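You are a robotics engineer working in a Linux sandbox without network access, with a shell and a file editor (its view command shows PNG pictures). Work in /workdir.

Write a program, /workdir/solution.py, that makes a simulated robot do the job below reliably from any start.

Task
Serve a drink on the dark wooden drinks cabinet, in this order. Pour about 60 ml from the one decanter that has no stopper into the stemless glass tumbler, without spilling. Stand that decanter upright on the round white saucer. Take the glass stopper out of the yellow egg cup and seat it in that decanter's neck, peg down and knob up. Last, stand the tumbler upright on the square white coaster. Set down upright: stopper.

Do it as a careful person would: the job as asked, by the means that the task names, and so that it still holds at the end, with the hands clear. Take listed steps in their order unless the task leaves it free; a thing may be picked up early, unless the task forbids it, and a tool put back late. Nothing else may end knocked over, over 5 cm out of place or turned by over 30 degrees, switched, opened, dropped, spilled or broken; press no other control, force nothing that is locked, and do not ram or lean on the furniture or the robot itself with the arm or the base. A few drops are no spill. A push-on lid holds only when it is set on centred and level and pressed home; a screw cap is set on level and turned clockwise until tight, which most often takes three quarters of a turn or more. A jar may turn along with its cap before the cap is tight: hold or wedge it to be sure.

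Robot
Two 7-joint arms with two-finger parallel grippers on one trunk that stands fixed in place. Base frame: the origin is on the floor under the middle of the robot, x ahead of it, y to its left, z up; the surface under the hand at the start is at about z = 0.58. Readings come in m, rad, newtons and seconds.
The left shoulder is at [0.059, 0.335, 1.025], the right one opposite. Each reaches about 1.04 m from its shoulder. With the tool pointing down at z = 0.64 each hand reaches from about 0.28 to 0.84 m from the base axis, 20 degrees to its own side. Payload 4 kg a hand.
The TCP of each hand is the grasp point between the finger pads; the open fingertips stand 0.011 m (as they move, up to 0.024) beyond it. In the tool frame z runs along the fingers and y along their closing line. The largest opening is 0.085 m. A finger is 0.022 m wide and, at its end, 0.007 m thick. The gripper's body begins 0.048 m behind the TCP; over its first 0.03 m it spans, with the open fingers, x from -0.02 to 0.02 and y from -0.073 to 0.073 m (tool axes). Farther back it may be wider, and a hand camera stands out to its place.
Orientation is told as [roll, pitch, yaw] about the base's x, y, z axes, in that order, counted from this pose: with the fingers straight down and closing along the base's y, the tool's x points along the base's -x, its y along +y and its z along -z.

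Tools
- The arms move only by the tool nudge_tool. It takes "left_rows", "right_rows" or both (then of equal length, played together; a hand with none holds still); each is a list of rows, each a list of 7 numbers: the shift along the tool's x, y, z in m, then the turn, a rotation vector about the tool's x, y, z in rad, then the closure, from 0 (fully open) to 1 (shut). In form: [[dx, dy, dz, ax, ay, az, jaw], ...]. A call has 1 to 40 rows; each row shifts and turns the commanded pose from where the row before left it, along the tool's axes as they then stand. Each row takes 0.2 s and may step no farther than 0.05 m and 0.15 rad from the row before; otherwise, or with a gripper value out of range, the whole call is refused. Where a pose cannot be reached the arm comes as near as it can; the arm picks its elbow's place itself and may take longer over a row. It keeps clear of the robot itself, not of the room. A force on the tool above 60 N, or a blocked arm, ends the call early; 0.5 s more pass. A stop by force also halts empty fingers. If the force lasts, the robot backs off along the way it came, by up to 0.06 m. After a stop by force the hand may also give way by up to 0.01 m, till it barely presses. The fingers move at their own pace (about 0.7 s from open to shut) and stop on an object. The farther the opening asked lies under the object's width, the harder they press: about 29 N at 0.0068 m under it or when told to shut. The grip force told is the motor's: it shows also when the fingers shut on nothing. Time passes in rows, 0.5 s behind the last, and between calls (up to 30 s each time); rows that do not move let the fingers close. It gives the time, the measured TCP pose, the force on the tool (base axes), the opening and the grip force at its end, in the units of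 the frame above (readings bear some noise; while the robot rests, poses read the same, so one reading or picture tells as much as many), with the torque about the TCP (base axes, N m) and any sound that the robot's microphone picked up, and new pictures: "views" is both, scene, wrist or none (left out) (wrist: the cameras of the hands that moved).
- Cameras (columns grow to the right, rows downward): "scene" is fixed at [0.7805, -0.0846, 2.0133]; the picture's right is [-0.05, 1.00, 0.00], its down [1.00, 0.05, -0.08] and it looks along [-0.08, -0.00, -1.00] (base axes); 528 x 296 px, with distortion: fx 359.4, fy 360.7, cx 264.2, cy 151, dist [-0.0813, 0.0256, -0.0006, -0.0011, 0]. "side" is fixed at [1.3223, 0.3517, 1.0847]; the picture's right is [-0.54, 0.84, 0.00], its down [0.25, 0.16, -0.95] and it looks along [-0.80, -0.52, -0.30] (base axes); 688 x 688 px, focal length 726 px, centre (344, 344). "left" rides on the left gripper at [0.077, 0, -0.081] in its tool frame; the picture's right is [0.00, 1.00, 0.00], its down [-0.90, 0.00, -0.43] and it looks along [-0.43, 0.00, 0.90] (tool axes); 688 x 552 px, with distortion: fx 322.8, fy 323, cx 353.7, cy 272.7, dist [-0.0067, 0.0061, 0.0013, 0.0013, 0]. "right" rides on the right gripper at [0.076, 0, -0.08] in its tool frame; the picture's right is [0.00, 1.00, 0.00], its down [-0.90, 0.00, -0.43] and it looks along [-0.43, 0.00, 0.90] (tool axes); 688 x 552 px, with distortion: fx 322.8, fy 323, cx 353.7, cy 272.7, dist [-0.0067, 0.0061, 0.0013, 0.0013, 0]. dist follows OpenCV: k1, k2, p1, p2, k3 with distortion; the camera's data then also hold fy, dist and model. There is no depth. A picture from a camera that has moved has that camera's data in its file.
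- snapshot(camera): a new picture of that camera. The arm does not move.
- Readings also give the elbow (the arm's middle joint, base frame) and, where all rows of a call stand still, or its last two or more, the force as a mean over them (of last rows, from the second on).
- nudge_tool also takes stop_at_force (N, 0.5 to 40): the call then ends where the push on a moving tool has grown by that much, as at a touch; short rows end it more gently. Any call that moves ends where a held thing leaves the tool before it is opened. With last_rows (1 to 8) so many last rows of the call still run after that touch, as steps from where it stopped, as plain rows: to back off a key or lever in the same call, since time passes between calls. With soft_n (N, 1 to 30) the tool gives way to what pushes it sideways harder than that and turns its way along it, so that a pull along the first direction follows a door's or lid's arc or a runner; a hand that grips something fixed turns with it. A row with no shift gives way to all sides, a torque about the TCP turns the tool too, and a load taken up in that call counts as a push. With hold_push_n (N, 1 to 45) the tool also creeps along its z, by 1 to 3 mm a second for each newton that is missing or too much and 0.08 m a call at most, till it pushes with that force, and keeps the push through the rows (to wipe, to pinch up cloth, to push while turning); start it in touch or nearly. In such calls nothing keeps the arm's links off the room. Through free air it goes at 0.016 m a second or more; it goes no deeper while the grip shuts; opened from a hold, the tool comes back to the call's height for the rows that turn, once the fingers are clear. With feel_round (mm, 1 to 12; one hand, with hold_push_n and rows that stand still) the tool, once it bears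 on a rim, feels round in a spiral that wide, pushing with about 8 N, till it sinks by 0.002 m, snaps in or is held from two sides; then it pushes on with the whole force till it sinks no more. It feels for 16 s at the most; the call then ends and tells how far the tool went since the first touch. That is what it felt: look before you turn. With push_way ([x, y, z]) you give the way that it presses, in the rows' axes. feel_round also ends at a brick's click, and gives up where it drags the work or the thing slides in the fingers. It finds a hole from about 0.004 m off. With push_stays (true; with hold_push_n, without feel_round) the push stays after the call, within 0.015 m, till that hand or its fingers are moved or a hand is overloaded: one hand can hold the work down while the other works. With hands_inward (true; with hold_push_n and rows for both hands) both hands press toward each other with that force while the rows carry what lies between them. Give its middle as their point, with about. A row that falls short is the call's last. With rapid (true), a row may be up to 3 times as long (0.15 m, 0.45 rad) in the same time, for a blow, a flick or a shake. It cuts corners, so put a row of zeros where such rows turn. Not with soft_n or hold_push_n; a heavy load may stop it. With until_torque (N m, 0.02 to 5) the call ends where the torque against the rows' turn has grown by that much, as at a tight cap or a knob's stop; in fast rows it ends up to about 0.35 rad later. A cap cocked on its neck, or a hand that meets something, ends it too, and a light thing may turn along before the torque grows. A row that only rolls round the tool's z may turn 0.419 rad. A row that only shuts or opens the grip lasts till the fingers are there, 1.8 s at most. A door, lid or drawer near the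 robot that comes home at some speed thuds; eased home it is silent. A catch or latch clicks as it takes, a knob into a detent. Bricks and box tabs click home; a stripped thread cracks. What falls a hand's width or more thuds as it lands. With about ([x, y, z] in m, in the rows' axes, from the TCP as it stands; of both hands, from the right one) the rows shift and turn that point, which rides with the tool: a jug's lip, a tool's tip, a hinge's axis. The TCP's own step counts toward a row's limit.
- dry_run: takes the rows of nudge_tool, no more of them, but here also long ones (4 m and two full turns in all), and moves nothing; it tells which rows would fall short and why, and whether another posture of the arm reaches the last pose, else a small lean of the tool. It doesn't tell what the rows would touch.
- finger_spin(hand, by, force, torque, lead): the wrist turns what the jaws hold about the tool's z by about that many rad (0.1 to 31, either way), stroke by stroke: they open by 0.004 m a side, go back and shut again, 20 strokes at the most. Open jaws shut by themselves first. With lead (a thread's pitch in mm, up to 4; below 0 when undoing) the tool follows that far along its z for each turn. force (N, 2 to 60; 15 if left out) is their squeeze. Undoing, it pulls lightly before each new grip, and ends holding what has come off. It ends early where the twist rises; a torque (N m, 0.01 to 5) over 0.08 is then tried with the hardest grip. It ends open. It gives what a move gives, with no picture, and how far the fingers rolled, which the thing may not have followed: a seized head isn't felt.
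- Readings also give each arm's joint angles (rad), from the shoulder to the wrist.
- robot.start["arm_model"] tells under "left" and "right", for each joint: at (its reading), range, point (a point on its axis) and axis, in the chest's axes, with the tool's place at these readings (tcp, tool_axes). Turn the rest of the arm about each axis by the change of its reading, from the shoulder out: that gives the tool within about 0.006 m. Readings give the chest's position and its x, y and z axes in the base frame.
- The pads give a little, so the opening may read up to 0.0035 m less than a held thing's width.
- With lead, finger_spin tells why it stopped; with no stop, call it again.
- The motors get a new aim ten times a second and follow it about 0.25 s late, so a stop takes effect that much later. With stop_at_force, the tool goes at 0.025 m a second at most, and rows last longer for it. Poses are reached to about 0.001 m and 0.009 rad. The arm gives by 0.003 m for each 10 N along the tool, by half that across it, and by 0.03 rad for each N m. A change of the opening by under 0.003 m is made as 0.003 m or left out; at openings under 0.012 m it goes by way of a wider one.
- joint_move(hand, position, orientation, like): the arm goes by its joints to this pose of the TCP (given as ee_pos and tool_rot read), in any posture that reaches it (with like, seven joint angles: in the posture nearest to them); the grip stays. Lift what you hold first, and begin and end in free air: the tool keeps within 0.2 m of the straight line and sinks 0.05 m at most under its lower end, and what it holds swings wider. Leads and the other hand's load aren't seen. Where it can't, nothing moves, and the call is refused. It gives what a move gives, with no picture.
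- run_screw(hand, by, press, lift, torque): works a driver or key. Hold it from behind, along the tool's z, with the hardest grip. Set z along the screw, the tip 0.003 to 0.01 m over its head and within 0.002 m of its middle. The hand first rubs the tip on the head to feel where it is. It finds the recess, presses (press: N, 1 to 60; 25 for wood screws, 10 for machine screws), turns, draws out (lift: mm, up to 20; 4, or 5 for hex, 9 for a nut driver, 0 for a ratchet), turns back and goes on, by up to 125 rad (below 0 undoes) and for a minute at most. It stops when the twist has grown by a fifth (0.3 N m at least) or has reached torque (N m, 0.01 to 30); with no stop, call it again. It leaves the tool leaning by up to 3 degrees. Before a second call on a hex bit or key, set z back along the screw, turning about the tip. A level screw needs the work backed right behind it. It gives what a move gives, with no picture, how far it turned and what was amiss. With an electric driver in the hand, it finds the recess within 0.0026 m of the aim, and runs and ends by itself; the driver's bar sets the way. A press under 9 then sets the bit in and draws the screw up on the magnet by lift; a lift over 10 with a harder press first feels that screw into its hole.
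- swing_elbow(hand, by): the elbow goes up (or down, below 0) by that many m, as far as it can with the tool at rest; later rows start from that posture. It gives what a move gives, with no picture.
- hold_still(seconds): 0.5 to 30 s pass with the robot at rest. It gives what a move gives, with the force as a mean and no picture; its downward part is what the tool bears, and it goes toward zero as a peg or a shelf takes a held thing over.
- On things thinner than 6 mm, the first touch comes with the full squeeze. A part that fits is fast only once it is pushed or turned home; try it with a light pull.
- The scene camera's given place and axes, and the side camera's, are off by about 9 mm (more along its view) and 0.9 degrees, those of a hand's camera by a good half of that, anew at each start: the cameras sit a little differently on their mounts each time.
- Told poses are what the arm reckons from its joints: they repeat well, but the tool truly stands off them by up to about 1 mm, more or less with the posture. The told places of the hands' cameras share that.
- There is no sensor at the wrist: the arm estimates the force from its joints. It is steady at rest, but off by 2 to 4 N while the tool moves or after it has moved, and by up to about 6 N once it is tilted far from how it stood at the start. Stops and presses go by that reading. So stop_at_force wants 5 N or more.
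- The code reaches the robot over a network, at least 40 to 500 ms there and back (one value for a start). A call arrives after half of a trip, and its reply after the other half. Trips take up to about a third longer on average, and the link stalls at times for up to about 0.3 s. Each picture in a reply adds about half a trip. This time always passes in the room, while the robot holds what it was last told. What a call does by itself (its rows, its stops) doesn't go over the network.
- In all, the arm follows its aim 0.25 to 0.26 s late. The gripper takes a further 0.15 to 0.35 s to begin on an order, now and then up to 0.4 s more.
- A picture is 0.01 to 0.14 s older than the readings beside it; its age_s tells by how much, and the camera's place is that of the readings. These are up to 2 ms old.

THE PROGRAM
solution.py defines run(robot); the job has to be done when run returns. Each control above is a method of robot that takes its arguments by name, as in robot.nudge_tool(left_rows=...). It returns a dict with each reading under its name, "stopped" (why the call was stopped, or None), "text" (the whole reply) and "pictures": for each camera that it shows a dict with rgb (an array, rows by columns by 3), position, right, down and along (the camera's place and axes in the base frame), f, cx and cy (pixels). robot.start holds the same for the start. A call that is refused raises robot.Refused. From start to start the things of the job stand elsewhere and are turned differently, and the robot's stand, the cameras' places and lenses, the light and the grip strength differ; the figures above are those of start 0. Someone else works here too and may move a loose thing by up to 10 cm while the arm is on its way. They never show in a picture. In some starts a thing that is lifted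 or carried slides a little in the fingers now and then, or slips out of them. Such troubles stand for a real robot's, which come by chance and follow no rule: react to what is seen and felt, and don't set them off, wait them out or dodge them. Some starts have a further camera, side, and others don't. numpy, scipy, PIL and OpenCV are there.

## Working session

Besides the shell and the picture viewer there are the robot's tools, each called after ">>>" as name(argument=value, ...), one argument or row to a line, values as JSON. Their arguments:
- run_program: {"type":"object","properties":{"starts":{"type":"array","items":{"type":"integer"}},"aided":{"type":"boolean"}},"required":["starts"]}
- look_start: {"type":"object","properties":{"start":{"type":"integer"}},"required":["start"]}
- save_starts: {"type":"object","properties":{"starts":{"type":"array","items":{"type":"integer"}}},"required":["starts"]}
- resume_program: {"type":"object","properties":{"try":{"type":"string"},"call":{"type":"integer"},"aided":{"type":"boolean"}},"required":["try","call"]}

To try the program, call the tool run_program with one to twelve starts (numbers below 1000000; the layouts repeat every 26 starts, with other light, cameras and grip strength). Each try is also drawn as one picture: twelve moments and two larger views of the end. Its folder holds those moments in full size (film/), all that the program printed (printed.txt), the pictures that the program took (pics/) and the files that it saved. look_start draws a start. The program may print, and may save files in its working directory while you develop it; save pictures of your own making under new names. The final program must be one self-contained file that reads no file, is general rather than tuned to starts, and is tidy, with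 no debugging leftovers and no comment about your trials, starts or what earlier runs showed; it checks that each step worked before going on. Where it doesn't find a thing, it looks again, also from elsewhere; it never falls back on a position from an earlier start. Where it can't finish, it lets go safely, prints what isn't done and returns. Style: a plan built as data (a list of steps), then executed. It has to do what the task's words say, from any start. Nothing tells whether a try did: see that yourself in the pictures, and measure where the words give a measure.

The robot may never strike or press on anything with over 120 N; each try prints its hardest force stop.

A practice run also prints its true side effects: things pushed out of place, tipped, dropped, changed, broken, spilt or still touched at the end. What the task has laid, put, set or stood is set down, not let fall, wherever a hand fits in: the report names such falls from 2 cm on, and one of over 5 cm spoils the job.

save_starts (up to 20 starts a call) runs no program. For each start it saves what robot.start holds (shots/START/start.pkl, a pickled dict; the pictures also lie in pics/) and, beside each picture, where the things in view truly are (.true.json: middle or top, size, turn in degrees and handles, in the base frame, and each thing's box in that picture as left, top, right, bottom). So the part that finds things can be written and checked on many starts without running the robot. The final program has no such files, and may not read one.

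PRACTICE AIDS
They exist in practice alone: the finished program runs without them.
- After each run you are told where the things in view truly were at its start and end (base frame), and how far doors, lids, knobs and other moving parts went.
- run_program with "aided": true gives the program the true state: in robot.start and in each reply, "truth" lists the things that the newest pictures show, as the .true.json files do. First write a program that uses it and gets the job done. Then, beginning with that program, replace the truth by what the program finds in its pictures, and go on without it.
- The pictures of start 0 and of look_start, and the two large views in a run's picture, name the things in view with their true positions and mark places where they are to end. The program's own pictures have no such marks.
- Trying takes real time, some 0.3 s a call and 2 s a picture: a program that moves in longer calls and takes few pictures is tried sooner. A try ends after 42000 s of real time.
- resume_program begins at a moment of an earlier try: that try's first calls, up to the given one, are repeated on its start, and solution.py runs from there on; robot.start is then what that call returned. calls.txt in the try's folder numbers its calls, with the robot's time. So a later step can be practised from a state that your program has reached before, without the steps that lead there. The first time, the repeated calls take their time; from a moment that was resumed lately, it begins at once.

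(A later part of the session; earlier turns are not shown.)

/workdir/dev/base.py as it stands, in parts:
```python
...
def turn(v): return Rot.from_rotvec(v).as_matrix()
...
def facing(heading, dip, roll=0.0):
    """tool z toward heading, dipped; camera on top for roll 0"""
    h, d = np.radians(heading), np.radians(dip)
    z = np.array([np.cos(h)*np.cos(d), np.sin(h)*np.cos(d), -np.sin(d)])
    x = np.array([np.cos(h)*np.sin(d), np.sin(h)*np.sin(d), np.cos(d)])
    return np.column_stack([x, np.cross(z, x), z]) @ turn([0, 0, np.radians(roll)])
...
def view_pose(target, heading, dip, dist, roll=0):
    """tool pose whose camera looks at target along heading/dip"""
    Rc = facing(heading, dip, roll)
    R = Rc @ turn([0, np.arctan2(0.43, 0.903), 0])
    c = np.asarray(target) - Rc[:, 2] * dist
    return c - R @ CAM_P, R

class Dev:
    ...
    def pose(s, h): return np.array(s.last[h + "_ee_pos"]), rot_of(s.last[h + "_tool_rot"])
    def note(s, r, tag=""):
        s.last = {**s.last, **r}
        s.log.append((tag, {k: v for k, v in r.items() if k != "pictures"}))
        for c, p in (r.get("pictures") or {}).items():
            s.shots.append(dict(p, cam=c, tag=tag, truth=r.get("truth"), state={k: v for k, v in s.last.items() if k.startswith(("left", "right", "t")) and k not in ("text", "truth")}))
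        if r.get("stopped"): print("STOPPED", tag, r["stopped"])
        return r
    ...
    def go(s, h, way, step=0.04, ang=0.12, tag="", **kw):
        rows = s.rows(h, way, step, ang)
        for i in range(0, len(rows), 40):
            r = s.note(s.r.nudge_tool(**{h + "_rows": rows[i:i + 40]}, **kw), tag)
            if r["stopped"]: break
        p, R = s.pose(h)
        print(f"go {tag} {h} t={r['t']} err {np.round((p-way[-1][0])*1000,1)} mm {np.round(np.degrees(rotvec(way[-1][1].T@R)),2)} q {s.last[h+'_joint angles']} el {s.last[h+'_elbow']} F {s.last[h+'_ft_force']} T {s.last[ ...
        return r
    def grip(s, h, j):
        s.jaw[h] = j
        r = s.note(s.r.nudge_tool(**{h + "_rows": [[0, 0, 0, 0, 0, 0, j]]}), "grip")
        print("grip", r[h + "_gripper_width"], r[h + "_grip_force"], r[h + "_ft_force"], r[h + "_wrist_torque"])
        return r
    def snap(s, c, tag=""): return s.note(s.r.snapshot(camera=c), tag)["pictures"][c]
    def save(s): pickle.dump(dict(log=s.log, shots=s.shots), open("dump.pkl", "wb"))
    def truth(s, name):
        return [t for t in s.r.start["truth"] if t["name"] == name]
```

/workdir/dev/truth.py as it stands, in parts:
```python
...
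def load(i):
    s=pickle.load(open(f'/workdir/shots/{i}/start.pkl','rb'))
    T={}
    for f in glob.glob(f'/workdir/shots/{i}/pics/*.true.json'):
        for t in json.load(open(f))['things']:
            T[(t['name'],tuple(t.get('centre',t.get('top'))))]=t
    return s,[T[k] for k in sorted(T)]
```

```bash
cd /workdir; ls runs/003_start0 runs/003_start0/*/; cat runs/003_start0/calls.txt; cut -c1-1800 runs/003_start0/printed.txt
```

```text
runs/003_start0:
calls.txt
dump.pkl
film
film.png
pics
printed.txt
solution.py

runs/003_start0/film/:
00_0s.png
01_0s.png
02_0s.png
03_0s.png
04_0s.png
05_0s.png
06_2s.png
07_2s.png
08_2s.png
09_2s.png
10_2s.png
11_2s.png

runs/003_start0/pics/:
000_left.json
000_left.png
000_right.json
000_right.png
000_scene.json
000_scene.png
000_side.json
000_side.png
005_right.json
005_right.png
1 0.1 s dry_run
2 0.2 s dry_run
3 0.2 s dry_run
4 1.8 s hold_still
5 1.9 s snapshot
dict_keys(['stopped', 'text', 't', 'left_ee_pos', 'left_tool_rot', 'left_ft_force', 'left_wrist_torque', 'left_gripper_width', 'left_grip_force', 'left_joint angles', 'left_elbow', 'right_ee_pos', 'right_tool_rot', 'right_ft_force', 'right_wrist_torque', 'right_gripper_width', 'right_grip_force', 'right_joint angles', 'right_elbow', 'chest position', 'chest axes', 'truth', 'pictures', 'arm_model'])
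[{'name': 'sherry decanter', 'centre': [0.967, -0.073, 0.681], 'size': [0.104, 0.101, 0.201], 'yaw': -141.0, 'tilt': 0, 'foot_top_z': [0.58, 0.781]}, {'name': 'tumbler', 'centre': [0.658, -0.01, 0.626], 'size': [0.08, 0.078, 0.092], 'yaw': -29.0, 'tilt': 0, 'foot_top_z': [0.58, 0.672]}, {'name': 'saucer', 'top': [0.772, -0.256, 0.585], 'size': [0.064, 0.064], 'yaw': 59.0}, {'name': 'sherry decanter stopper', 'centre': [0.75, 0.029, 0.651], 'size': [0.048, 0.048, 0.069], 'yaw': -45.0, 'tilt': 0, 'foot_top_z': [0.617, 0.686]}, {'name': 'marble coaster', 'centre': [0.572, -0.194, 0.584], 'size': [0.09, 0.09, 0.008], 'yaw': 104.0, 'tilt': 0, 'foot_top_z': [0.58, 0.588]}, {'name': 'brandy decanter stopper', 'centre': [0.573, -0.417, 0.801], 'size': [0.048, 0.048, 0.069], 'yaw': -45.0, 'tilt': 0, 'foot_top_z': [0.766, 0.835]}, {'name': 'port decanter stopper', 'centre': [0.46, -0.53, 0.771], 'size': [0.048, 0.048, 0.069], 'yaw': -45.0, 'tilt': 0, 'foot_top_z': [0.736, 0.805]}, {'name': 'brandy decanter', 'centre': [0.573, -0.417, 0.686], 'size': [0.104, 0.101, 0.211], 'yaw': -45.0, 'tilt': 0, 'foot_top_z': [0.58, 0.791]}, {'name': 'sherry glass', 'centre': [0.474, -0.276, 0.635], 'size': [0.052, 0.051, 0.11], 'yaw': -45.0, 'tilt': 0, 'foot_top_z': [0.58, 0.69]}, {'name': 'port decanter', 'centre': [0.46, -0.53, 0.671], 'size': [0.104, 0.101, 0.181], 'yaw': -45.0, 'tilt': 0, 'foot_top_z': [0.58, 0.761]}, {'name': 'sherry glass', 'centre': [0.375, -0.474, 0.635], 'size': [0.052, 0.051, 0.11], 'yaw': -45.0, 'tilt': 0, 'foot_top_z': [0.58, 0.69]}, {'name': 'blue-rimmed saucer', 'centre': [0.772, -0.256, 0.589], 'size': [0.132, 0.132, 0.017], 'yaw': 59.0, 'tilt': 0, 'foot_top_z': [0.58, 0.597]}]
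{'stopped': None, 'text': 'right hand would fall short: row 1 (row 1: joint 6, 7 at its end (1 is at the shoulder); short by 0.002 m and 2.217 rad; another posture of the arm reaches the last pose)', 'right hand would fall short': 'row 1 (row 1: joint 6, 7 at its end (1 is at the shoulder); short by 0.002 m and 2.217 rad; another posture of the arm reaches the last pose)', 'truth': [{'name': 'sherry decanter', 'centre': [0.967, -0.073, 0.681], 'size': [0.104, 0.101, 0.201], 'yaw': -141.0, 'tilt': 0, 'foot_top_z': [0.58, 0.781]}, {'name': 'tumbler', 'centre': [0.658, -0.01, 0.626], 'size': [0.08, 0.078, 0.092], 'yaw': -29.0, 'tilt': 0, 'foot_top_z': [0.58, 0.672]}, {'name': 'saucer', 'top': [0.772, -0.256, 0.585], 'size': [0.064, 0.064], 'yaw': 59.0}, {'name': 'sherry decanter stopper', 'centre': [0.75, 0.029, 0.651], 'size': [0.048, 0.048, 0.069], 'yaw': -45.0, 'tilt': 0, 'foot_top_z': [0.617, 0.686]}, {'name': 'marble coaster', 'centre': [0.572, -0.194, 0.584], 'size': [0.09, 0.09, 0.008], 'yaw': 104.0, 'tilt': 0, 'foot_top_z': [0.58, 0.588]}, {'name': 'brandy decanter stopper', 'centre': [0.573, -0.417, 0.801], 'size': [0.048, 0.048, 0.069], 'yaw': -45.0, 'tilt': 0, 'foot_top_z': [0.766, 0.835]}, {'name': 'port decanter stopper', 'centre': [0.46, -0.53, 0.771], 'size': [0.048, 0.048, 0.069], 'yaw': -45.0, 'tilt': 0, 'foot_top_z': [0.736, 0.805]}, {'name': 'brandy decanter', 'centre': [0.573, -0.417, 0.686], 'size': [0.104, 0.101, 0.211], 'yaw': -45.0, 'tilt': 0, 'foot_top_z': [0.58, 0.791]}, {'name': 'sherry glass', 'centre': [0.474, -0.276, 0.635], 'size': [0.052, 0.051, 0.11], 'yaw': -45.0, 'tilt': 0, 'foot_top_z': [0.58, 0.69]}, {'name': 'port decanter', 'centre': [0.46, -0.53, 0.671], 'size': [0.104, 0.101, 0.181], 'yaw': -45.0, 'tilt': 0, 'foot_top_z': [0.58, 0.7
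{'stopped': None, 'text': 'every row is in reach', 'every row is in reach': '', 'truth': [{'name': 'sherry decanter', 'centre': [0.967, -0.073, 0.681], 'size': [0.104, 0.101, 0.201], 'yaw': -141.0, 'tilt': 0, 'foot_top_z': [0.58, 0.781]}, {'name': 'tumbler', 'centre': [0.658, -0.01, 0.626], 'size': [0.08, 0.078, 0.092], 'yaw': -29.0, 'tilt': 0, 'foot_top_z': [0.58, 0.672]}, {'name': 'saucer', 'top': [0.772, -0.256, 0.585], 'size': [0.064, 0.064], 'yaw': 59.0}, {'name': 'sherry decanter stopper', 'centre': [0.75, 0.029, 0.651], 'size': [0.048, 0.048, 0.069], 'yaw': -45.0, 'tilt': 0, 'foot_top_z': [0.617, 0.686]}, {'name': 'marble coaster', 'centre': [0.572, -0.194, 0.584], 'size': [0.09, 0.09, 0.008], 'yaw': 104.0, 'tilt': 0, 'foot_top_z': [0.58, 0.588]}, {'name': 'brandy decanter stopper', 'centre': [0.573, -0.417, 0.801], 'size': [0.048, 0.048, 0.069], 'yaw': -45.0, 'tilt': 0, 'foot_top_z': [0.766, 0.835]}, {'name': 'port decanter stopper', 'centre': [0.46, -0.53, 0.771], 'size': [0.048, 0.048, 0.069], 'yaw': -45.0, 'tilt': 0, 'foot_top_z': [0.736, 0.805]}, {'name': 'brandy decanter', 'centre': [0.573, -0.417, 0.686], 'size': [0.104, 0.101, 0.211], 'yaw': -45.0, 'tilt': 0, 'foot_top_z': [0.58, 0.791]}, {'name': 'sherry glass', 'centre': [0.474, -0.276, 0.635], 'size': [0.052, 0.051, 0.11], 'yaw': -45.0, 'tilt': 0, 'foot_top_z': [0.58, 0.69]}, {'name': 'port decanter', 'centre': [0.46, -0.53, 0.671], 'size': [0.104, 0.101, 0.181], 'yaw': -45.0, 'tilt': 0, 'foot_top_z': [0.58, 0.761]}, {'name': 'sherry glass', 'centre': [0.375, -0.474, 0.635], 'size': [0.052, 0.051, 0.11], 'yaw': -45.0, 'tilt': 0, 'foot_top_z': [0.58, 0.69]}, {'name': 'blue-rimmed saucer', 'centre': [0.772, -0.256, 0.589], 'size': [0.132, 0.132, 0.017], 'yaw': 59.0, 'tilt': 0, 'foot_top_z': [0.58, 0.597]
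{'stopped': None, 'text': 'right hand would fall short: row 1, 2 (row 1: joint 4 at its end (1 is at the shoulder); short by 0.19 m and 0.0 rad; no clear posture reaches the last pose from here)', 'right hand would fall short': 'row 1, 2 (row 1: joint 4 at its end (1 is at the shoulder); short by 0.19 m and 0.0 rad; no clear posture reaches the last pose from here)', 'truth': [{'name': 'sherry decanter', 'centre': [0.967, -0.073, 0.681], 'size': [0.104, 0.101, 0.201], 'yaw': -141.0, 'tilt': 0, 'foot_top_z': [0.58, 0.781]}, {'name': 'tumbler', 'centre': [0.658, -0.01, 0.626], 'size': [0.08, 0.078, 0.092], 'yaw': -29.0, 'tilt': 0, 'foot_top_z': [0.58, 0.672]}, {'name': 'saucer', 'top': [0.772, -0.256, 0.585], 'size': [0.064, 0.064], 'yaw': 59.0}, {'name': 'sherry decanter stopper', 'centre': [0.75, 0.029, 0.651], 'size': [0.048, 0.048, 0.069], 'yaw': -45.0, 'tilt': 0, 'foot_top_z': [0.617, 0.686]}, {'name': 'marble coaster', 'centre': [0.572, -0.194, 0.584], 'size': [0.09, 0.09, 0.008], 'yaw': 104.0, 'tilt': 0, 'foot_top_z': [0.58, 0.588]}, {'name': 'brandy decanter stopper', 'centre': [0.573, -0.417, 0.801], 'size': [0.048, 0.048, 0.069], 'yaw': -45.0, 'tilt': 0, 'foot_top_z': [0.766, 0.835]}, {'name': 'port decanter stopper', 'centre': [0.46, -0.53, 0.771], 'size': [0.048, 0.048, 0.069], 'yaw': -45.0, 'tilt': 0, 'foot_top_z': [0.736, 0.805]}, {'name': 'brandy decanter', 'centre': [0.573, -0.417, 0.686], 'size': [0.104, 0.101, 0.211], 'yaw': -45.0, 'tilt': 0, 'foot_top_z': [0.58, 0.791]}, {'name': 'sherry glass', 'centre': [0.474, -0.276, 0.635], 'size': [0.052, 0.051, 0.11], 'yaw': -45.0, 'tilt': 0, 'foot_top_z': [0.58, 0.69]}, {'name': 'port decanter', 'centre': [0.46, -0.53, 0.671], 'size': [0.104, 0.101, 0.181], 'yaw': -45.0, 'tilt': 0, 'foot_top_z': [0.58, 0.761]}, 
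{'stopped': None, 'text': 't: 1.8\nleft_ee_pos: [0.5139, 0.1754, 1.0215]\nleft_tool_rot: [-0.002, 0.0, 0.0]\nleft_ft_force: [0.1, 0.1, 0.3]\nleft_mean force: [0.1, 0.1, 0.11]\nleft_wrist_torque: [-0.01, 0.03, 0.0]\nleft_gripper_width: 0.0853\nleft_grip_force: 0.1\nleft_joint angles: [-0.12, 0.532, -0.749, 1.37, 0.36, 1.375, 2.515]\nleft_elbow: [0.2681, 0.3621, 1.389]\nright_ee_pos: [0.5689, -0.3254, 0.9577]\nright_tool_rot: [-0.002, -0.001, 0.002]\nright_ft_force: [0.1, 0.0, 0.0]\nright_mean force: [0.12, -0.03, 0.0]\nright_wrist_torque: [-0.01, -0.01, -0.06]\nright_gripper_width: 0.0853\nright_grip_force: 0.1\nright_joint angles: [-0.571, 0.836, -1.182, 1.388, 0.77, 1.415, 2.545]\nright_elbow: [0.3138, -0.5039, 1.3111]\nchest position: [-0.0001, -0.0001, 1.0248]\nchest axes: [[1.0, 0.0, 0.0], [0.0, 1.0, 0.0], [0.0, 0.0, 1.0]]', 't': 1.8, 'left_ee_pos': [0.5139, 0.1754, 1.0215], 'left_tool_rot': [-0.002, 0.0, 0.0], 'left_ft_force': [0.1, 0.1, 0.3], 'left_mean force': [0.1, 0.1, 0.11], 'left_wrist_torque': [-0.01, 0.03, 0.0], 'left_gripper_width': 0.0853, 'left_grip_force': 0.1, 'left_joint angles': [-0.12, 0.532, -0.749, 1.37, 0.36, 1.375, 2.515], 'left_elbow': [0.2681, 0.3621, 1.389], 'right_ee_pos': [0.5689, -0.3254, 0.9577], 'right_tool_rot': [-0.002, -0.001, 0.002], 'right_ft_force': [0.1, 0.0, 0.0], 'right_mean force': [0.12, -0.03, 0.0], 'right_wrist_torque': [-0.01, -0.01, -0.06], 'right_gripper_width': 0.0853, 'right_grip_force': 0.1, 'right_joint angles': [-0.571, 0.836, -1.182, 1.388, 0.77, 1.415, 2.545], 'right_elbow': [0.3138, -0.5039, 1.3111], 'chest position': [-0.0001, -0.0001, 1.0248], 'chest axes': [[1.0, 0.0, 0.0], [0.0, 1.0, 0.0], [0.0, 0.0, 1.0]], 'truth': [{'name': 'sherry decanter', 'centre': [0.967, -0.073, 0.681], 'size': [0.104, 0.101, 0.201], '
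{'stopped': None, 'text': 'taken', 'taken': '', 'truth': [{'name': 'sherry decanter', 'centre': [0.967, -0.073, 0.681], 'size': [0.104, 0.101, 0.201], 'yaw': -141.0, 'tilt': 0, 'foot_top_z': [0.58, 0.781]}, {'name': 'tumbler', 'centre': [0.658, -0.01, 0.626], 'size': [0.08, 0.078, 0.092], 'yaw': -29.0, 'tilt': 0, 'foot_top_z': [0.58, 0.672]}, {'name': 'saucer', 'top': [0.772, -0.256, 0.585], 'size': [0.064, 0.064], 'yaw': 59.0}, {'name': 'sherry decanter stopper', 'centre': [0.75, 0.029, 0.651], 'size': [0.048, 0.048, 0.069], 'yaw': -45.0, 'tilt': 0, 'foot_top_z': [0.617, 0.686]}, {'name': 'marble coaster', 'centre': [0.572, -0.194, 0.584], 'size': [0.09, 0.09, 0.008], 'yaw': 104.0, 'tilt': 0, 'foot_top_z': [0.58, 0.588]}, {'name': 'brandy decanter stopper', 'centre': [0.573, -0.417, 0.801], 'size': [0.048, 0.048, 0.069], 'yaw': -45.0, 'tilt': 0, 'foot_top_z': [0.766, 0.835]}, {'name': 'port decanter stopper', 'centre': [0.46, -0.53, 0.771], 'size': [0.048, 0.048, 0.069], 'yaw': -45.0, 'tilt': 0, 'foot_top_z': [0.736, 0.805]}, {'name': 'brandy decanter', 'centre': [0.573, -0.417, 0.686], 'size': [0.104, 0.101, 0.211], 'yaw': -45.0, 'tilt': 0, 'foot_top_z': [0.58, 0.791]}, {'name': 'sherry glass', 'centre': [0.474, -0.276, 0.635], 'size': [0.052, 0.051, 0.11], 'yaw': -45.0, 'tilt': 0, 'foot_top_z': [0.58, 0.69]}, {'name': 'port decanter', 'centre': [0.46, -0.53, 0.671], 'size': [0.104, 0.101, 0.181], 'yaw': -45.0, 'tilt': 0, 'foot_top_z': [0.58, 0.761]}, {'name': 'sherry glass', 'centre': [0.375, -0.474, 0.635], 'size': [0.052, 0.051, 0.11], 'yaw': -45.0, 'tilt': 0, 'foot_top_z': [0.58, 0.69]}, {'name': 'blue-rimmed saucer', 'centre': [0.772, -0.256, 0.589], 'size': [0.132, 0.132, 0.017], 'yaw': 59.0, 'tilt': 0, 'foot_top_z': [0.58, 0.597]}]}
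```

```bash
cd /workdir; cat > dev/e1.py <<'E'
def run(robot):
    d = Dev(robot)
    try:
        dec = np.array(d.truth("sherry decanter")[0]["centre"]); tum = np.array(d.truth("tumbler")[0]["centre"]); st = np.array(d.truth("sherry decanter stopper")[0]["centre"])
        h = "right"
        p, R = d.pose(h); p = p + [0,0,0.05]
        d.go(h, [(p, R @ turn([0,0,1.5])), (p, facing(0, 90))], tag="roll", views="wrist")
        d.go(h, [view_pose([0.62,-0.25,0.6], 0, 80, 0.55)], tag="top", views="wrist")
        d.go(h, [view_pose(dec, 20, 60, 0.45)], tag="dec45", views="wrist")
        d.go(h, [view_pose(dec, 20, 45, 0.33)], tag="dec33", views="wrist")
        neck = dec*[1,1,0] + [0,0,0.755]
        Rg = facing(18, 10)
        d.go(h, [(neck - Rg[:,2]*0.15 + [0,0,0.05], Rg)], tag="pre", views="wrist")
        d.go(h, [(neck - Rg[:,2]*0.08, Rg)], tag="pre2", views="both")
        Rg = facing(18, -15)
        d.go(h, [(neck - facing(18,0)[:,2]*0.12 + [0,0,0.0], Rg)], tag="level", views="both")
        Rg = facing(18, 10)
        d.go(h, [(neck - Rg[:,2]*0.25 + [0,0,0.1], Rg)], tag="back")
        h = "left"
        p, R = d.pose(h)
        d.go(h, [(p, R @ turn([0,0,-1.5])), (p, facing(0, 90))], tag="roll", views="wrist")
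        d.go(h, [view_pose([0.75,-0.05,0.6], -30, 75, 0.5)], tag="top", views="wrist")
        d.go(h, [view_pose(tum, -30, 60, 0.3)], tag="tum", views="wrist")
        d.go(h, [view_pose(tum, -40, 35, 0.25)], tag="tum", views="wrist")
        d.go(h, [view_pose(st, -40, 40, 0.22)], tag="st", views="wrist")
        d.go(h, [view_pose(st, -40, 70, 0.25)], tag="st", views="wrist")
        d.go(h, [view_pose([0.7,0.3,0.8], 20, 30, 0.4)], tag="chair", views="both")
    finally:
        d.save()
E
cat dev/base.py dev/e1.py > solution.py
```

```text
(no output)
```

>>> run_program(
  starts=[0],
  aided=true,
)

```text
start 0: the program ran to its end; ended at 38 s after 15 calls; force stops 0; side effects: none; picture: runs/004_start0/film.png
truly, at the start (base frame, m): sherry decanter middle [0.967, -0.073, 0.681], turned -141.0 degrees; tumbler middle [0.658, -0.01, 0.626], turned -29.0 degrees; saucer top [0.772, -0.256, 0.585], turned 59.0 degrees; sherry decanter stopper middle [0.75, 0.029, 0.651], turned -45.0 degrees; marble coaster middle [0.572, -0.194, 0.584], turned 104.0 degrees; brandy decanter stopper middle [0.573, -0.417, 0.801], turned -45.0 degrees; port decanter stopper middle [0.46, -0.53, 0.771], turned -45.0 degrees; brandy decanter middle [0.573, -0.417, 0.686], turned -45.0 degrees; sherry glass middle [0.474, -0.276, 0.635], turned -45.0 degrees; port decanter middle [0.46, -0.53, 0.671], turned -45.0 degrees; sherry glass middle [0.375, -0.474, 0.635], turned -45.0 degrees; blue-rimmed saucer middle [0.772, -0.256, 0.589], turned 59.0 degrees
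truly, at the end (base frame, m): sherry decanter middle [0.967, -0.073, 0.681], turned -141.0 degrees; tumbler middle [0.658, -0.01, 0.626], turned -29.0 degrees; saucer top [0.772, -0.256, 0.585], turned 59.0 degrees; sherry decanter stopper middle [0.75, 0.029, 0.651], turned -45.0 degrees; marble coaster middle [0.572, -0.194, 0.584], turned 104.0 degrees; brandy decanter stopper middle [0.573, -0.417, 0.801], turned -45.0 degrees; blue-rimmed saucer middle [0.772, -0.256, 0.589], turned 59.0 degrees; egg cup middle [0.75, 0.029, 0.611], turned -45.0 degrees; sherry glass middle [0.474, -0.276, 0.635], turned -45.0 degrees; brandy decanter middle [0.573, -0.417, 0.686], turned -45.0 degrees; sherry glass middle [0.877, 0.128, 0.635], turned -45.0 degrees
truly, parts that move: left glass slider slides from 0 (shut) to 360 (open) mm: 0 at the start, 0 to 0 on the way, 0 at the end
[0.3089, -0.2409, 1.3519] F [1.1, 0.5, -0.1] T [-0.15, 0.07, -0.21] w 0.0853 g 0.1
go dec33 right t=11.8 err [0.5 0.5 0.2] mm [-0.3   0.24  0.07] q [0.559, 1.171, 0.552, 1.747, 0.209, -1.007, -0.586] el [0.3932, -0.129, 1.1851] F [0.7, -0.5, -0.4] T [-0.02, 0.0, -0.03] w 0.0853 g 0.0
go pre right t=12.8 err [-0.6 -0.1 -0. ] mm [0.1  0.04 0.15] q [0.576, 1.258, 0.539, 1.646, 0.021, -1.096, -0.527] el [0.3999, -0.117, 1.1511] F [1.4, 0.0, 0.1] T [-0.31, -0.02, -0.18] w 0.0853 g 0.0
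go pre2 right t=14.0 err [ 0.1 -0.3 -0.4] mm [0.04 0.22 0.2 ] q [0.527, 1.45, 0.534, 1.285, -0.044, -0.927, -0.522] el [0.4238, -0.125, 1.072] F [1.9, -0.3, 1.1] T [-0.21, 0.11, -0.11] w 0.0853 g 0.1
go level right t=15.6 err [ 0.6 -0.1 -0.2] mm [ 0.19 -0.12 -0.36] q [0.501, 1.749, 0.494, 1.107, -0.367, -1.429, -0.368] el [0.4262, -0.137, 0.9469] F [1.0, -1.0, 0.0] T [-0.21, 0.04, -0.13] w 0.0853 g 0.0
go back right t=17.5 err [-0.1 -0.5  0.2] mm [ 0.32 -0.07  0.16] q [0.658, 1.072, 0.634, 2.044, 0.094, -1.299, -0.569] el [0.3581, -0.1081, 1.2231] F [1.5, 0.8, -0.5] T [-0.26, 0.05, -0.2] w 0.0853 g 0.0
go roll left t=23.5 err [ 0.1 -0.8  0. ] mm [ 0.17 -0.   -0.21] q [0.307, 0.431, -0.033, 1.386, 0.017, 1.326, -0.346] el [0.229, 0.282, 1.4072] F [-0.8, 0.3, -0.8] T [0.01, -0.16, -0.25] w 0.0853 g 0.0
go top left t=26.5 err [0.1 1.2 0. ] mm [-0.23  0.04  0.13] q [0.377, 0.503, -0.148, 1.716, 0.18, 0.223, -0.115] el [0.2491, 0.2611, 1.3938] F [0.1, 0.2, -0.3] T [-0.03, -0.03, -0.02] w 0.0853 g 0.1
go tum left t=28.6 err [-0.3 -0.6  0.3] mm [ 0.1  -0.06  0.13] q [0.574, 0.963, 0.087, 2.306, 0.042, -1.094, -0.077] el [0.3529, 0.146, 1.264] F [-0.9, 0.3, -0.6] T [-0.26, -0.19, 0.24] w 0.0853 g 0.1
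go tum left t=30.2 err [ 0.2 -0.3  0.1] mm [-0.2   0.21 -0.06] q [0.267, 1.62, 0.059, 2.039, 0.461, -1.902, 0.168] el [0.4669, 0.2239, 1.004] F [-0.3, -1.2, -0.3] T [-0.12, 0.04, 0.27] w 0.0853 g 0.1
go st left t=32.3 err [-0.9 -0.7 -0.9] mm [ 0.18 -0.23 -0.15] q [0.215, 1.422, 0.141, 1.847, 0.522, -1.491, -0.061] el [0.468, 0.247, 1.0859] F [-0.5, 0.3, 0.1] T [-0.08, -0.06, -0.03] w 0.0853 g 0.0
go st left t=34.0 err [0.2 1.1 0.8] mm [ 0.07  0.03 -0.18] q [0.374, 0.935, 0.227, 1.78, 0.951, -0.567, -0.674] el [0.3781, 0.211, 1.273] F [-0.1, -1.2, -0.7] T [-0.04, -0.18, 0.14] w 0.0853 g 0.0
go chair left t=37.9 err [ 0.8  0.2 -0.6] mm [-0.19  0.14  0.11] q [1.375, 1.075, 0.262, 2.485, -1.47, -1.279, -0.415] el [0.1369, -0.0329, 1.223] F [-1.7, -0.3, -0.2] T [-0.09, -0.11, -0.2] w 0.0853 g 0.0
```

```bash
cd /workdir; cat > dev/mont.py <<'E'
import sys, glob, cv2, numpy as np, os
def mont(files, out, cols=3, W=520):
    ims=[]
    for f in files:
        im=cv2.imread(f) if isinstance(f,str) else f
        H=int(W*552/688)
        k=min(W/im.shape[1],H/im.shape[0]); r=cv2.resize(im,None,fx=k,fy=k,interpolation=cv2.INTER_AREA)
        c=np.zeros((H,W,3),np.uint8); c[:r.shape[0],:r.shape[1]]=r[:H,:W]
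        if isinstance(f,str): cv2.putText(c,os.path.basename(f),(5,20),0,0.6,(0,0,255),2)
        ims.append(c)
    while len(ims)%cols: ims.append(ims[0]*0)
    cv2.imwrite(out,np.vstack([np.hstack(ims[i:i+cols]) for i in range(0,len(ims),cols)]))
if __name__=="__main__":
    mont(sys.argv[3:],sys.argv[1],int(sys.argv[2]),1560//int(sys.argv[2]))
E
cut -c1-220 runs/004_start0/printed.txt | head -4; ls runs/004_start0/pics/*.png; python3 dev/mont.py /tmp/m0.png 3 $(ls runs/004_start0/pics/*_right.png | tail -n +2) $(ls runs/004_start0/pics/*_side.png | tail -n +2);  python3 dev/mont.py /tmp/m1.png 3 $(ls runs/004_start0/pics/*_left.png | tail -n +2)
```

```text
go roll right t=6.0 err [-0.4 -0.4 -0.5] mm [0.11 0.11 0.21] q [-0.251, 0.546, -0.442, 1.3, 0.229, 1.342, -0.19] el [0.2679, -0.389, 1.3859] F [0.6, 0.1, 1.1] T [-0.02, 0.19, -0.12] w 0.0853 g 0.1
go top right t=7.8 err [-0.2 -0.2 -0.5] mm [ 0.05 -0.17 -0.07] q [-0.164, 0.045, -0.461, 2.072, 0.421, 0.466, -0.611] el [0.0749, -0.3391, 1.4451] F [2.6, -0.7, -1.3] T [-0.05, 0.28, -0.13] w 0.0853 g 0.1
go dec45 right t=10.1 err [0.1 0.5 0. ] mm [ 0.   -0.34 -0.28] q [0.367, 0.675, 0.25, 1.665, 0.983, -0.286, -0.984] el [0.3089, -0.2409, 1.3519] F [1.1, 0.5, -0.1] T [-0.15, 0.07, -0.21] w 0.0853 g 0.1
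go dec33 right t=11.8 err [0.5 0.5 0.2] mm [-0.3   0.24  0.07] q [0.559, 1.171, 0.552, 1.747, 0.209, -1.007, -0.586] el [0.3932, -0.129, 1.1851] F [0.7, -0.5, -0.4] T [-0.02, 0.0, -0.03] w 0.0853 g 0.0
runs/004_start0/pics/000_left.png
runs/004_start0/pics/000_right.png
runs/004_start0/pics/000_scene.png
runs/004_start0/pics/000_side.png
runs/004_start0/pics/001_right.png
runs/004_start0/pics/003_right.png
runs/004_start0/pics/004_right.png
runs/004_start0/pics/005_right.png
runs/004_start0/pics/007_right.png
runs/004_start0/pics/008_right.png
runs/004_start0/pics/008_scene.png
runs/004_start0/pics/009_right.png
runs/004_start0/pics/009_scene.png
runs/004_start0/pics/011_left.png
runs/004_start0/pics/013_left.png
runs/004_start0/pics/014_left.png
runs/004_start0/pics/016_left.png
runs/004_start0/pics/017_left.png
runs/004_start0/pics/018_left.png
runs/004_start0/pics/020_left.png
runs/004_start0/pics/020_scene.png
```

View /tmp/m0.png

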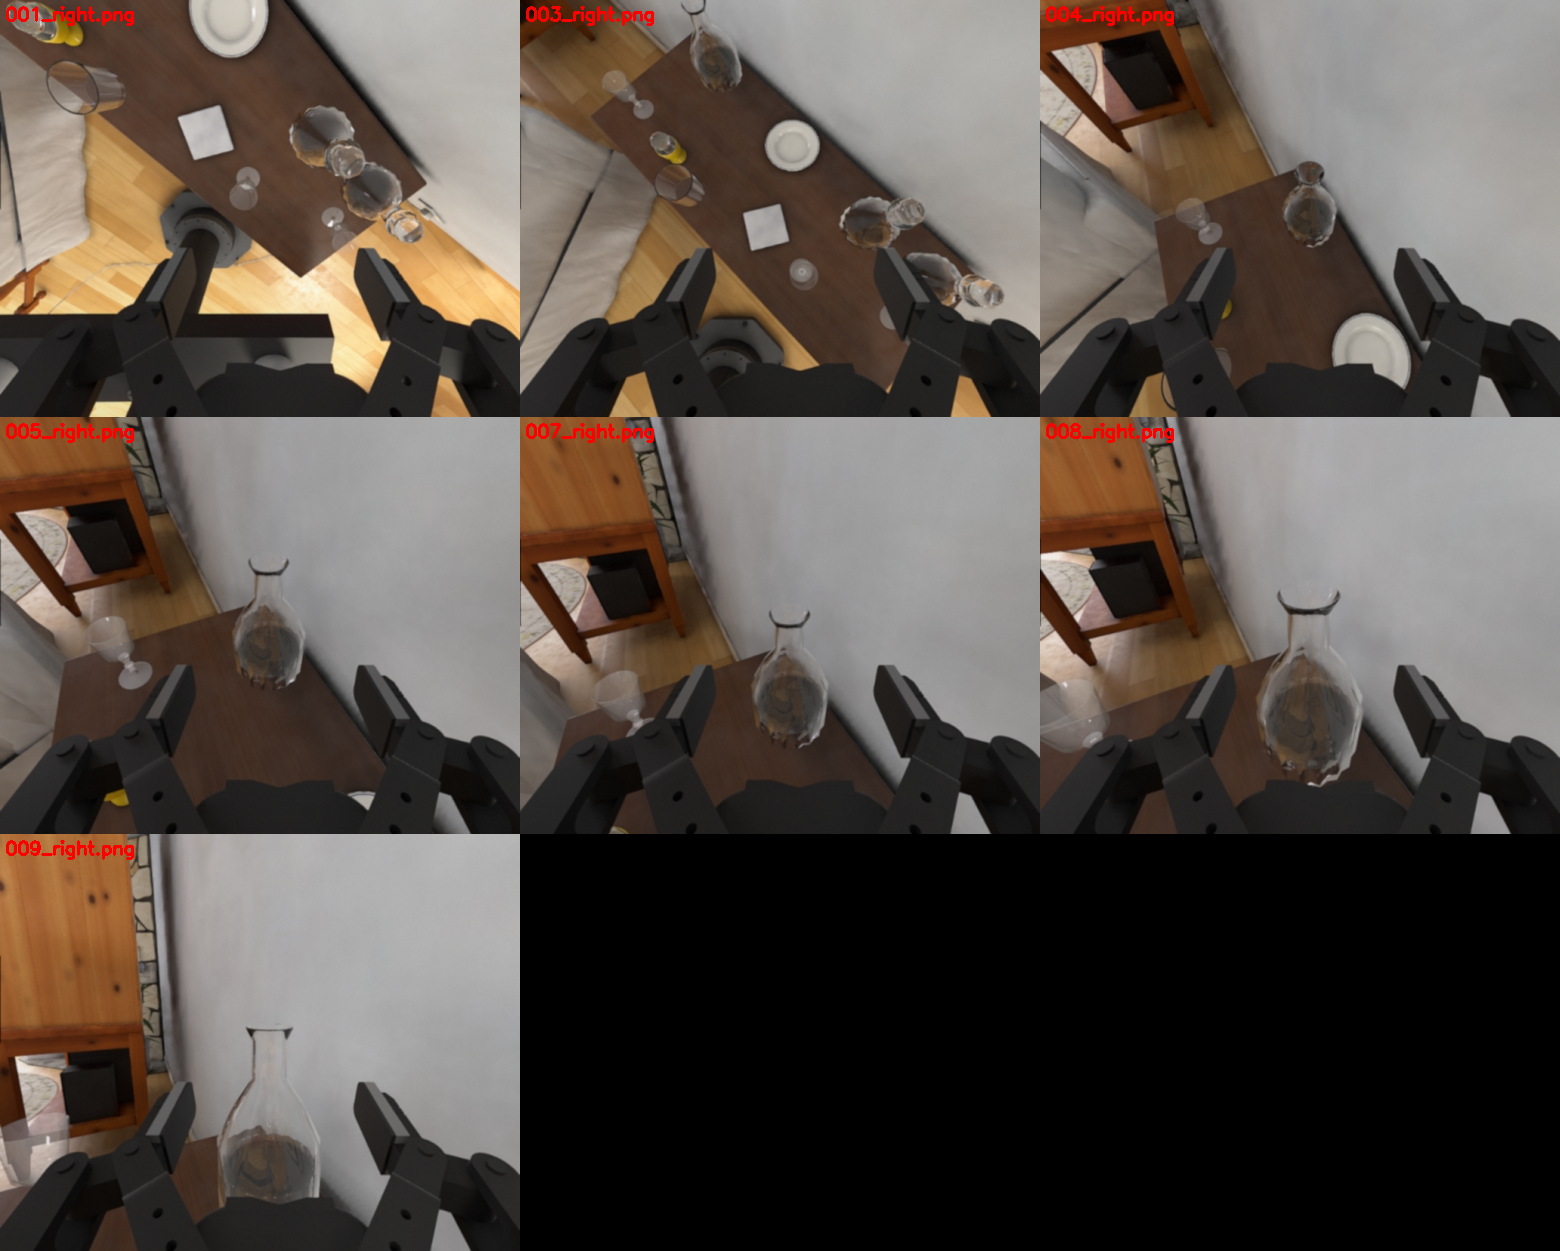

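View /tmp/m1.png

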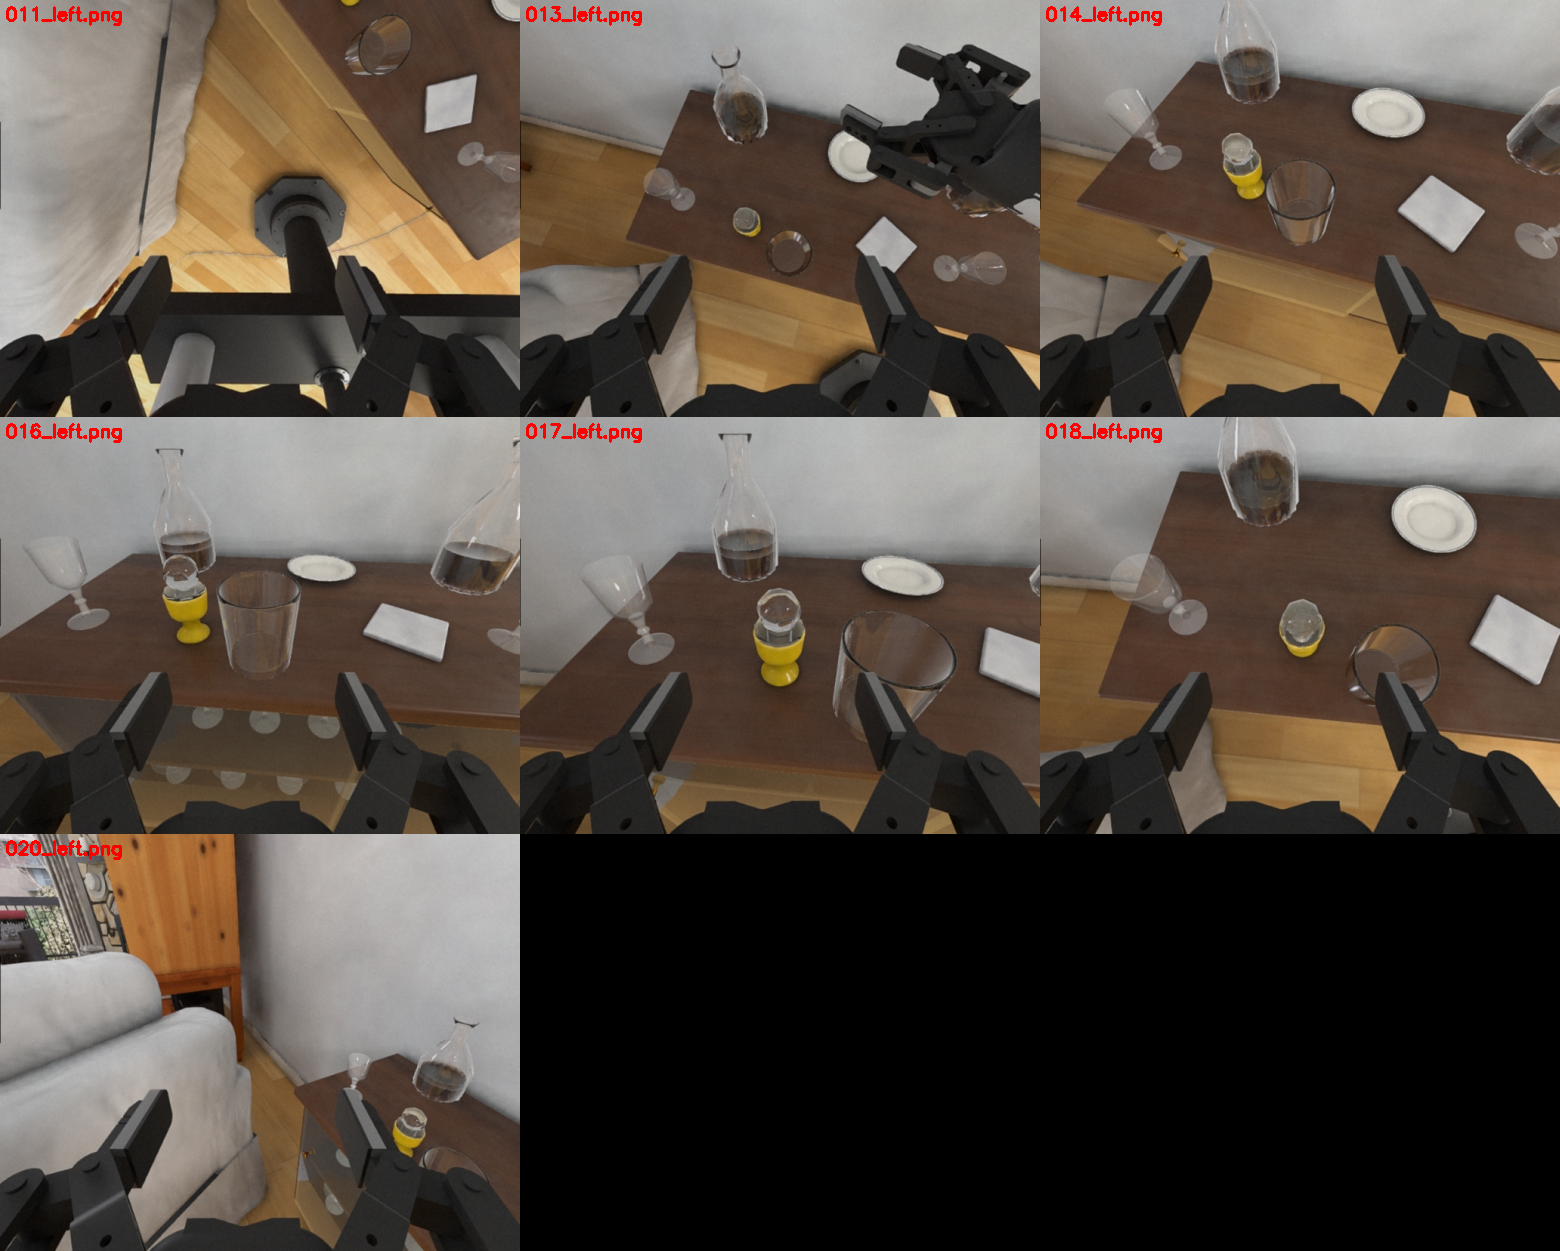

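```bash
cd /workdir; cat > dev/vis0.py <<'E'
import numpy as np, cv2, pickle
def project(c,P):
    d=np.asarray(P,float)-np.asarray(c['position'])
    z=d@np.asarray(c['along']); x=d@np.asarray(c['right'])/z; y=d@np.asarray(c['down'])/z
    k1,k2,p1,p2,k3=c.get('dist',np.zeros(5)); r2=x*x+y*y; g=1+r2*(k1+r2*(k2+r2*k3))
    xd=x*g+2*p1*x*y+p2*(r2+2*x*x); yd=y*g+p1*(r2+2*y*y)+2*p2*x*y
    return np.stack([c['f']*xd+c['cx'],c.get('fy',c['f'])*yd+c['cy']],-1)
def sideview(c,xy,w=0.07,z0=0.57,z1=0.80,s=5000,grid=True):
    d=np.array([xy[0],xy[1],0])-np.asarray(c['position'])*[1,1,0]; d/=np.linalg.norm(d); r=np.array([d[1],-d[0],0])
    a=np.arange(-w,w,1/s); z=np.arange(z1,z0,-1/s)
    P=np.array([xy[0],xy[1],0])+a[None,:,None]*r+z[:,None,None]*np.array([0,0,1.])
    uv=project(c,P).astype(np.float32)
    im=cv2.remap(np.ascontiguousarray(c['rgb'][:,:,::-1]),uv[...,0],uv[...,1],cv2.INTER_CUBIC)
    if grid:
      for zz in np.arange(0.58,z1,0.01):
        y=int((z1-zz)*s); cv2.line(im,(0,y),(30,y),(0,0,255),1); cv2.putText(im,'%d'%round((zz-0.58)*1000),(32,y+4),0,0.4,(0,0,255))
        for aa in np.arange(-0.06,0.061,0.01): cv2.circle(im,(int((aa+w)*s),y),1,(0,0,255),-1)
    return im
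E
cat > /tmp/m.py <<'E'
import sys; sys.path.insert(0,'/workdir/dev')
from vis0 import *
D=pickle.load(open('runs/004_start0/dump.pkl','rb'))
S=D['shots']
print([(i,s['cam'],s['tag'],np.round(s['position'],3)) for i,s in enumerate(S)])
c=[s for s in S if s['tag']=='level' and s['cam']=='right'][0]
c2=[s for s in S if s['tag']=='tum' and s['cam']=='left'][1]
a=sideview(c,(0.967,-0.073)); b=sideview(c2,(0.967,-0.073))
cv2.imwrite('/tmp/m0.png',np.hstack([a,b]))
E
python3 /tmp/m.py
```

```text
[(0, 'right', 'roll', array([ 0.646, -0.326,  1.089])), (1, 'right', 'top', array([ 0.525, -0.25 ,  1.142])), (2, 'right', 'dec45', array([ 0.757, -0.149,  1.071])), (3, 'right', 'dec33', array([ 0.749, -0.152,  0.915])), (4, 'right', 'pre', array([ 0.764, -0.14 ,  0.921])), (5, 'scene', 'pre2', array([ 0.78 , -0.085,  2.013])), (6, 'right', 'pre2', array([ 0.83 , -0.119,  0.858])), (7, 'scene', 'level', array([ 0.78 , -0.085,  2.013])), (8, 'right', 'level', array([ 0.762, -0.14 ,  0.809])), (9, 'left', 'roll', array([0.591, 0.175, 1.103])), (10, 'left', 'top', array([0.638, 0.017, 1.083])), (11, 'left', 'tum', array([0.528, 0.065, 0.887])), (12, 'left', 'tum', array([0.501, 0.123, 0.769])), (13, 'left', 'st', array([0.621, 0.138, 0.792])), (14, 'left', 'st', array([0.685, 0.086, 0.887])), (15, 'scene', 'chair', array([ 0.78 , -0.085,  2.013])), (16, 'left', 'chair', array([0.375, 0.182, 0.999]))]
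```

View /tmp/m0.png

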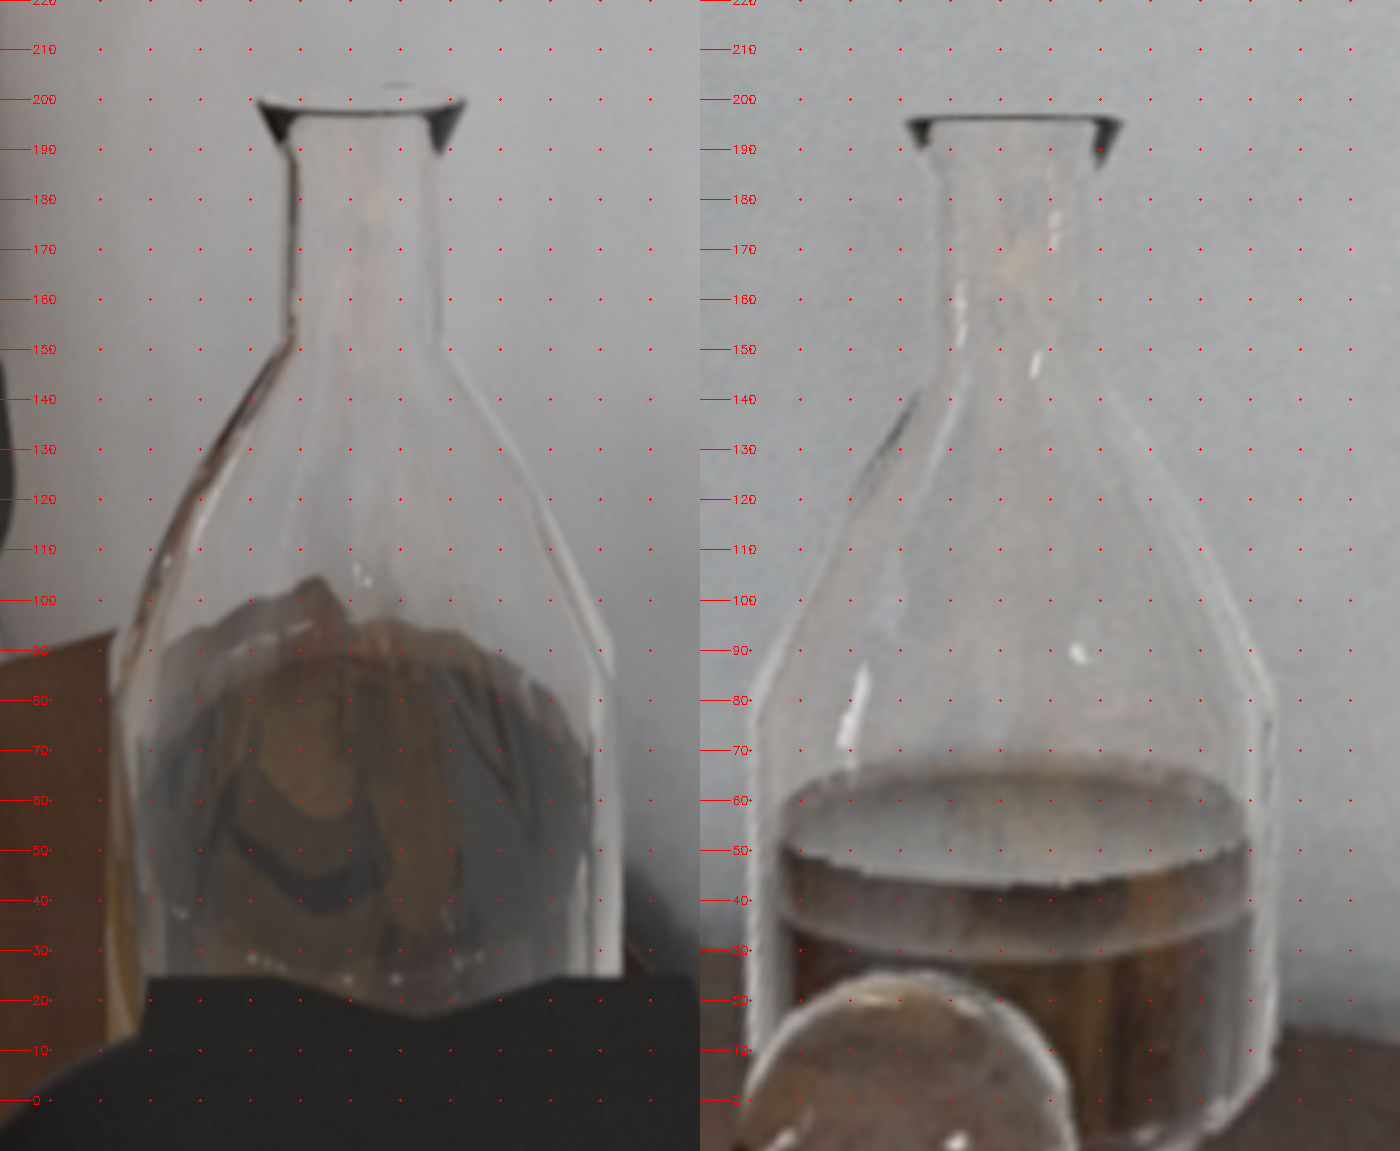

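```bash
cd /workdir; cat > dev/e2.py <<'E'
def run(robot):
    d = Dev(robot)
    try:
        dec = np.array(d.truth("sherry decanter")[0]["centre"]); tum = np.array(d.truth("tumbler")[0]["centre"]); st = np.array(d.truth("sherry decanter stopper")[0]["centre"])
        h = "left"
        p, R = d.pose(h); p = p + [0, 0.1, 0]
        d.go(h, [(p, R @ turn([0,0,-1.5])), (p, facing(-30, 90))], tag="roll")
        h = "right"
        p, R = d.pose(h); p = p + [0,0,0.05]
        d.go(h, [(p, R @ turn([0,0,1.5])), (p, facing(0, 90))], tag="roll")
        neck = dec*[1,1,0] + [0,0,0.751]
        Rg = facing(18, 10)
        d.go(h, [(neck - Rg[:,2]*0.15 + [0,0,0.05], Rg)], tag="pre")
        d.go(h, [(neck - Rg[:,2]*0.08, Rg), (neck, Rg)], step=0.02, tag="in", views="wrist")
        d.grip(h, 1.0)
        print(d.note(robot.hold_still(seconds=1))["right_mean force"])
        d.go(h, [(neck + [0,0,0.05], Rg)], step=0.01, tag="lift", views="wrist")
        print(d.note(robot.hold_still(seconds=2))["right_mean force"])
        # the decanter in the tool frame
        lipc = Rg.T @ np.array([0,0,0.03])
        head = 28
        side = np.array([np.cos(np.radians(head+90)), np.sin(np.radians(head+90)), 0])  # mouth points this way
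        ax = np.cross([0,0,1], side)
        Ru = facing(head, 10)
        lip = lipc + Ru.T @ side * 0.0215
        def pose(th, hgt):
            R = turn(ax*np.radians(th)) @ Ru
            L = tum*[1,1,0] + [0,0,0.672+hgt] - side*0.015
            return L - R @ lip, R
        d.go(h, [(neck + [0,0,0.16], Rg), pose(0, 0.26)], step=0.02, tag="over")
        d.go(h, [pose(20, 0.22), pose(40, 0.13), pose(55, 0.07), pose(65,0.04)], step=0.015, ang=0.06, tag="tilt", views="both")
        d.go("left", [view_pose(tum, -65, 35, 0.26)], tag="obs", views="wrist")
        d.snap("side")
        for th in range(68, 92, 2):
            d.go(h, [pose(th, 0.03)], step=0.005, ang=0.02, tag=f"t{th}")
            print(d.note(robot.hold_still(seconds=2))["right_mean force"])
            d.snap("left", f"t{th}")
            if th in (76, 84): d.snap("right", f"t{th}"); d.snap("side", f"t{th}")
        d.go(h, [pose(65,0.04)], step=0.015, ang=0.06, tag="back")
        d.snap("left", "end")
    finally:
        d.save()
E
cat dev/base.py dev/e2.py > solution.py
```

```text
(no output)
```

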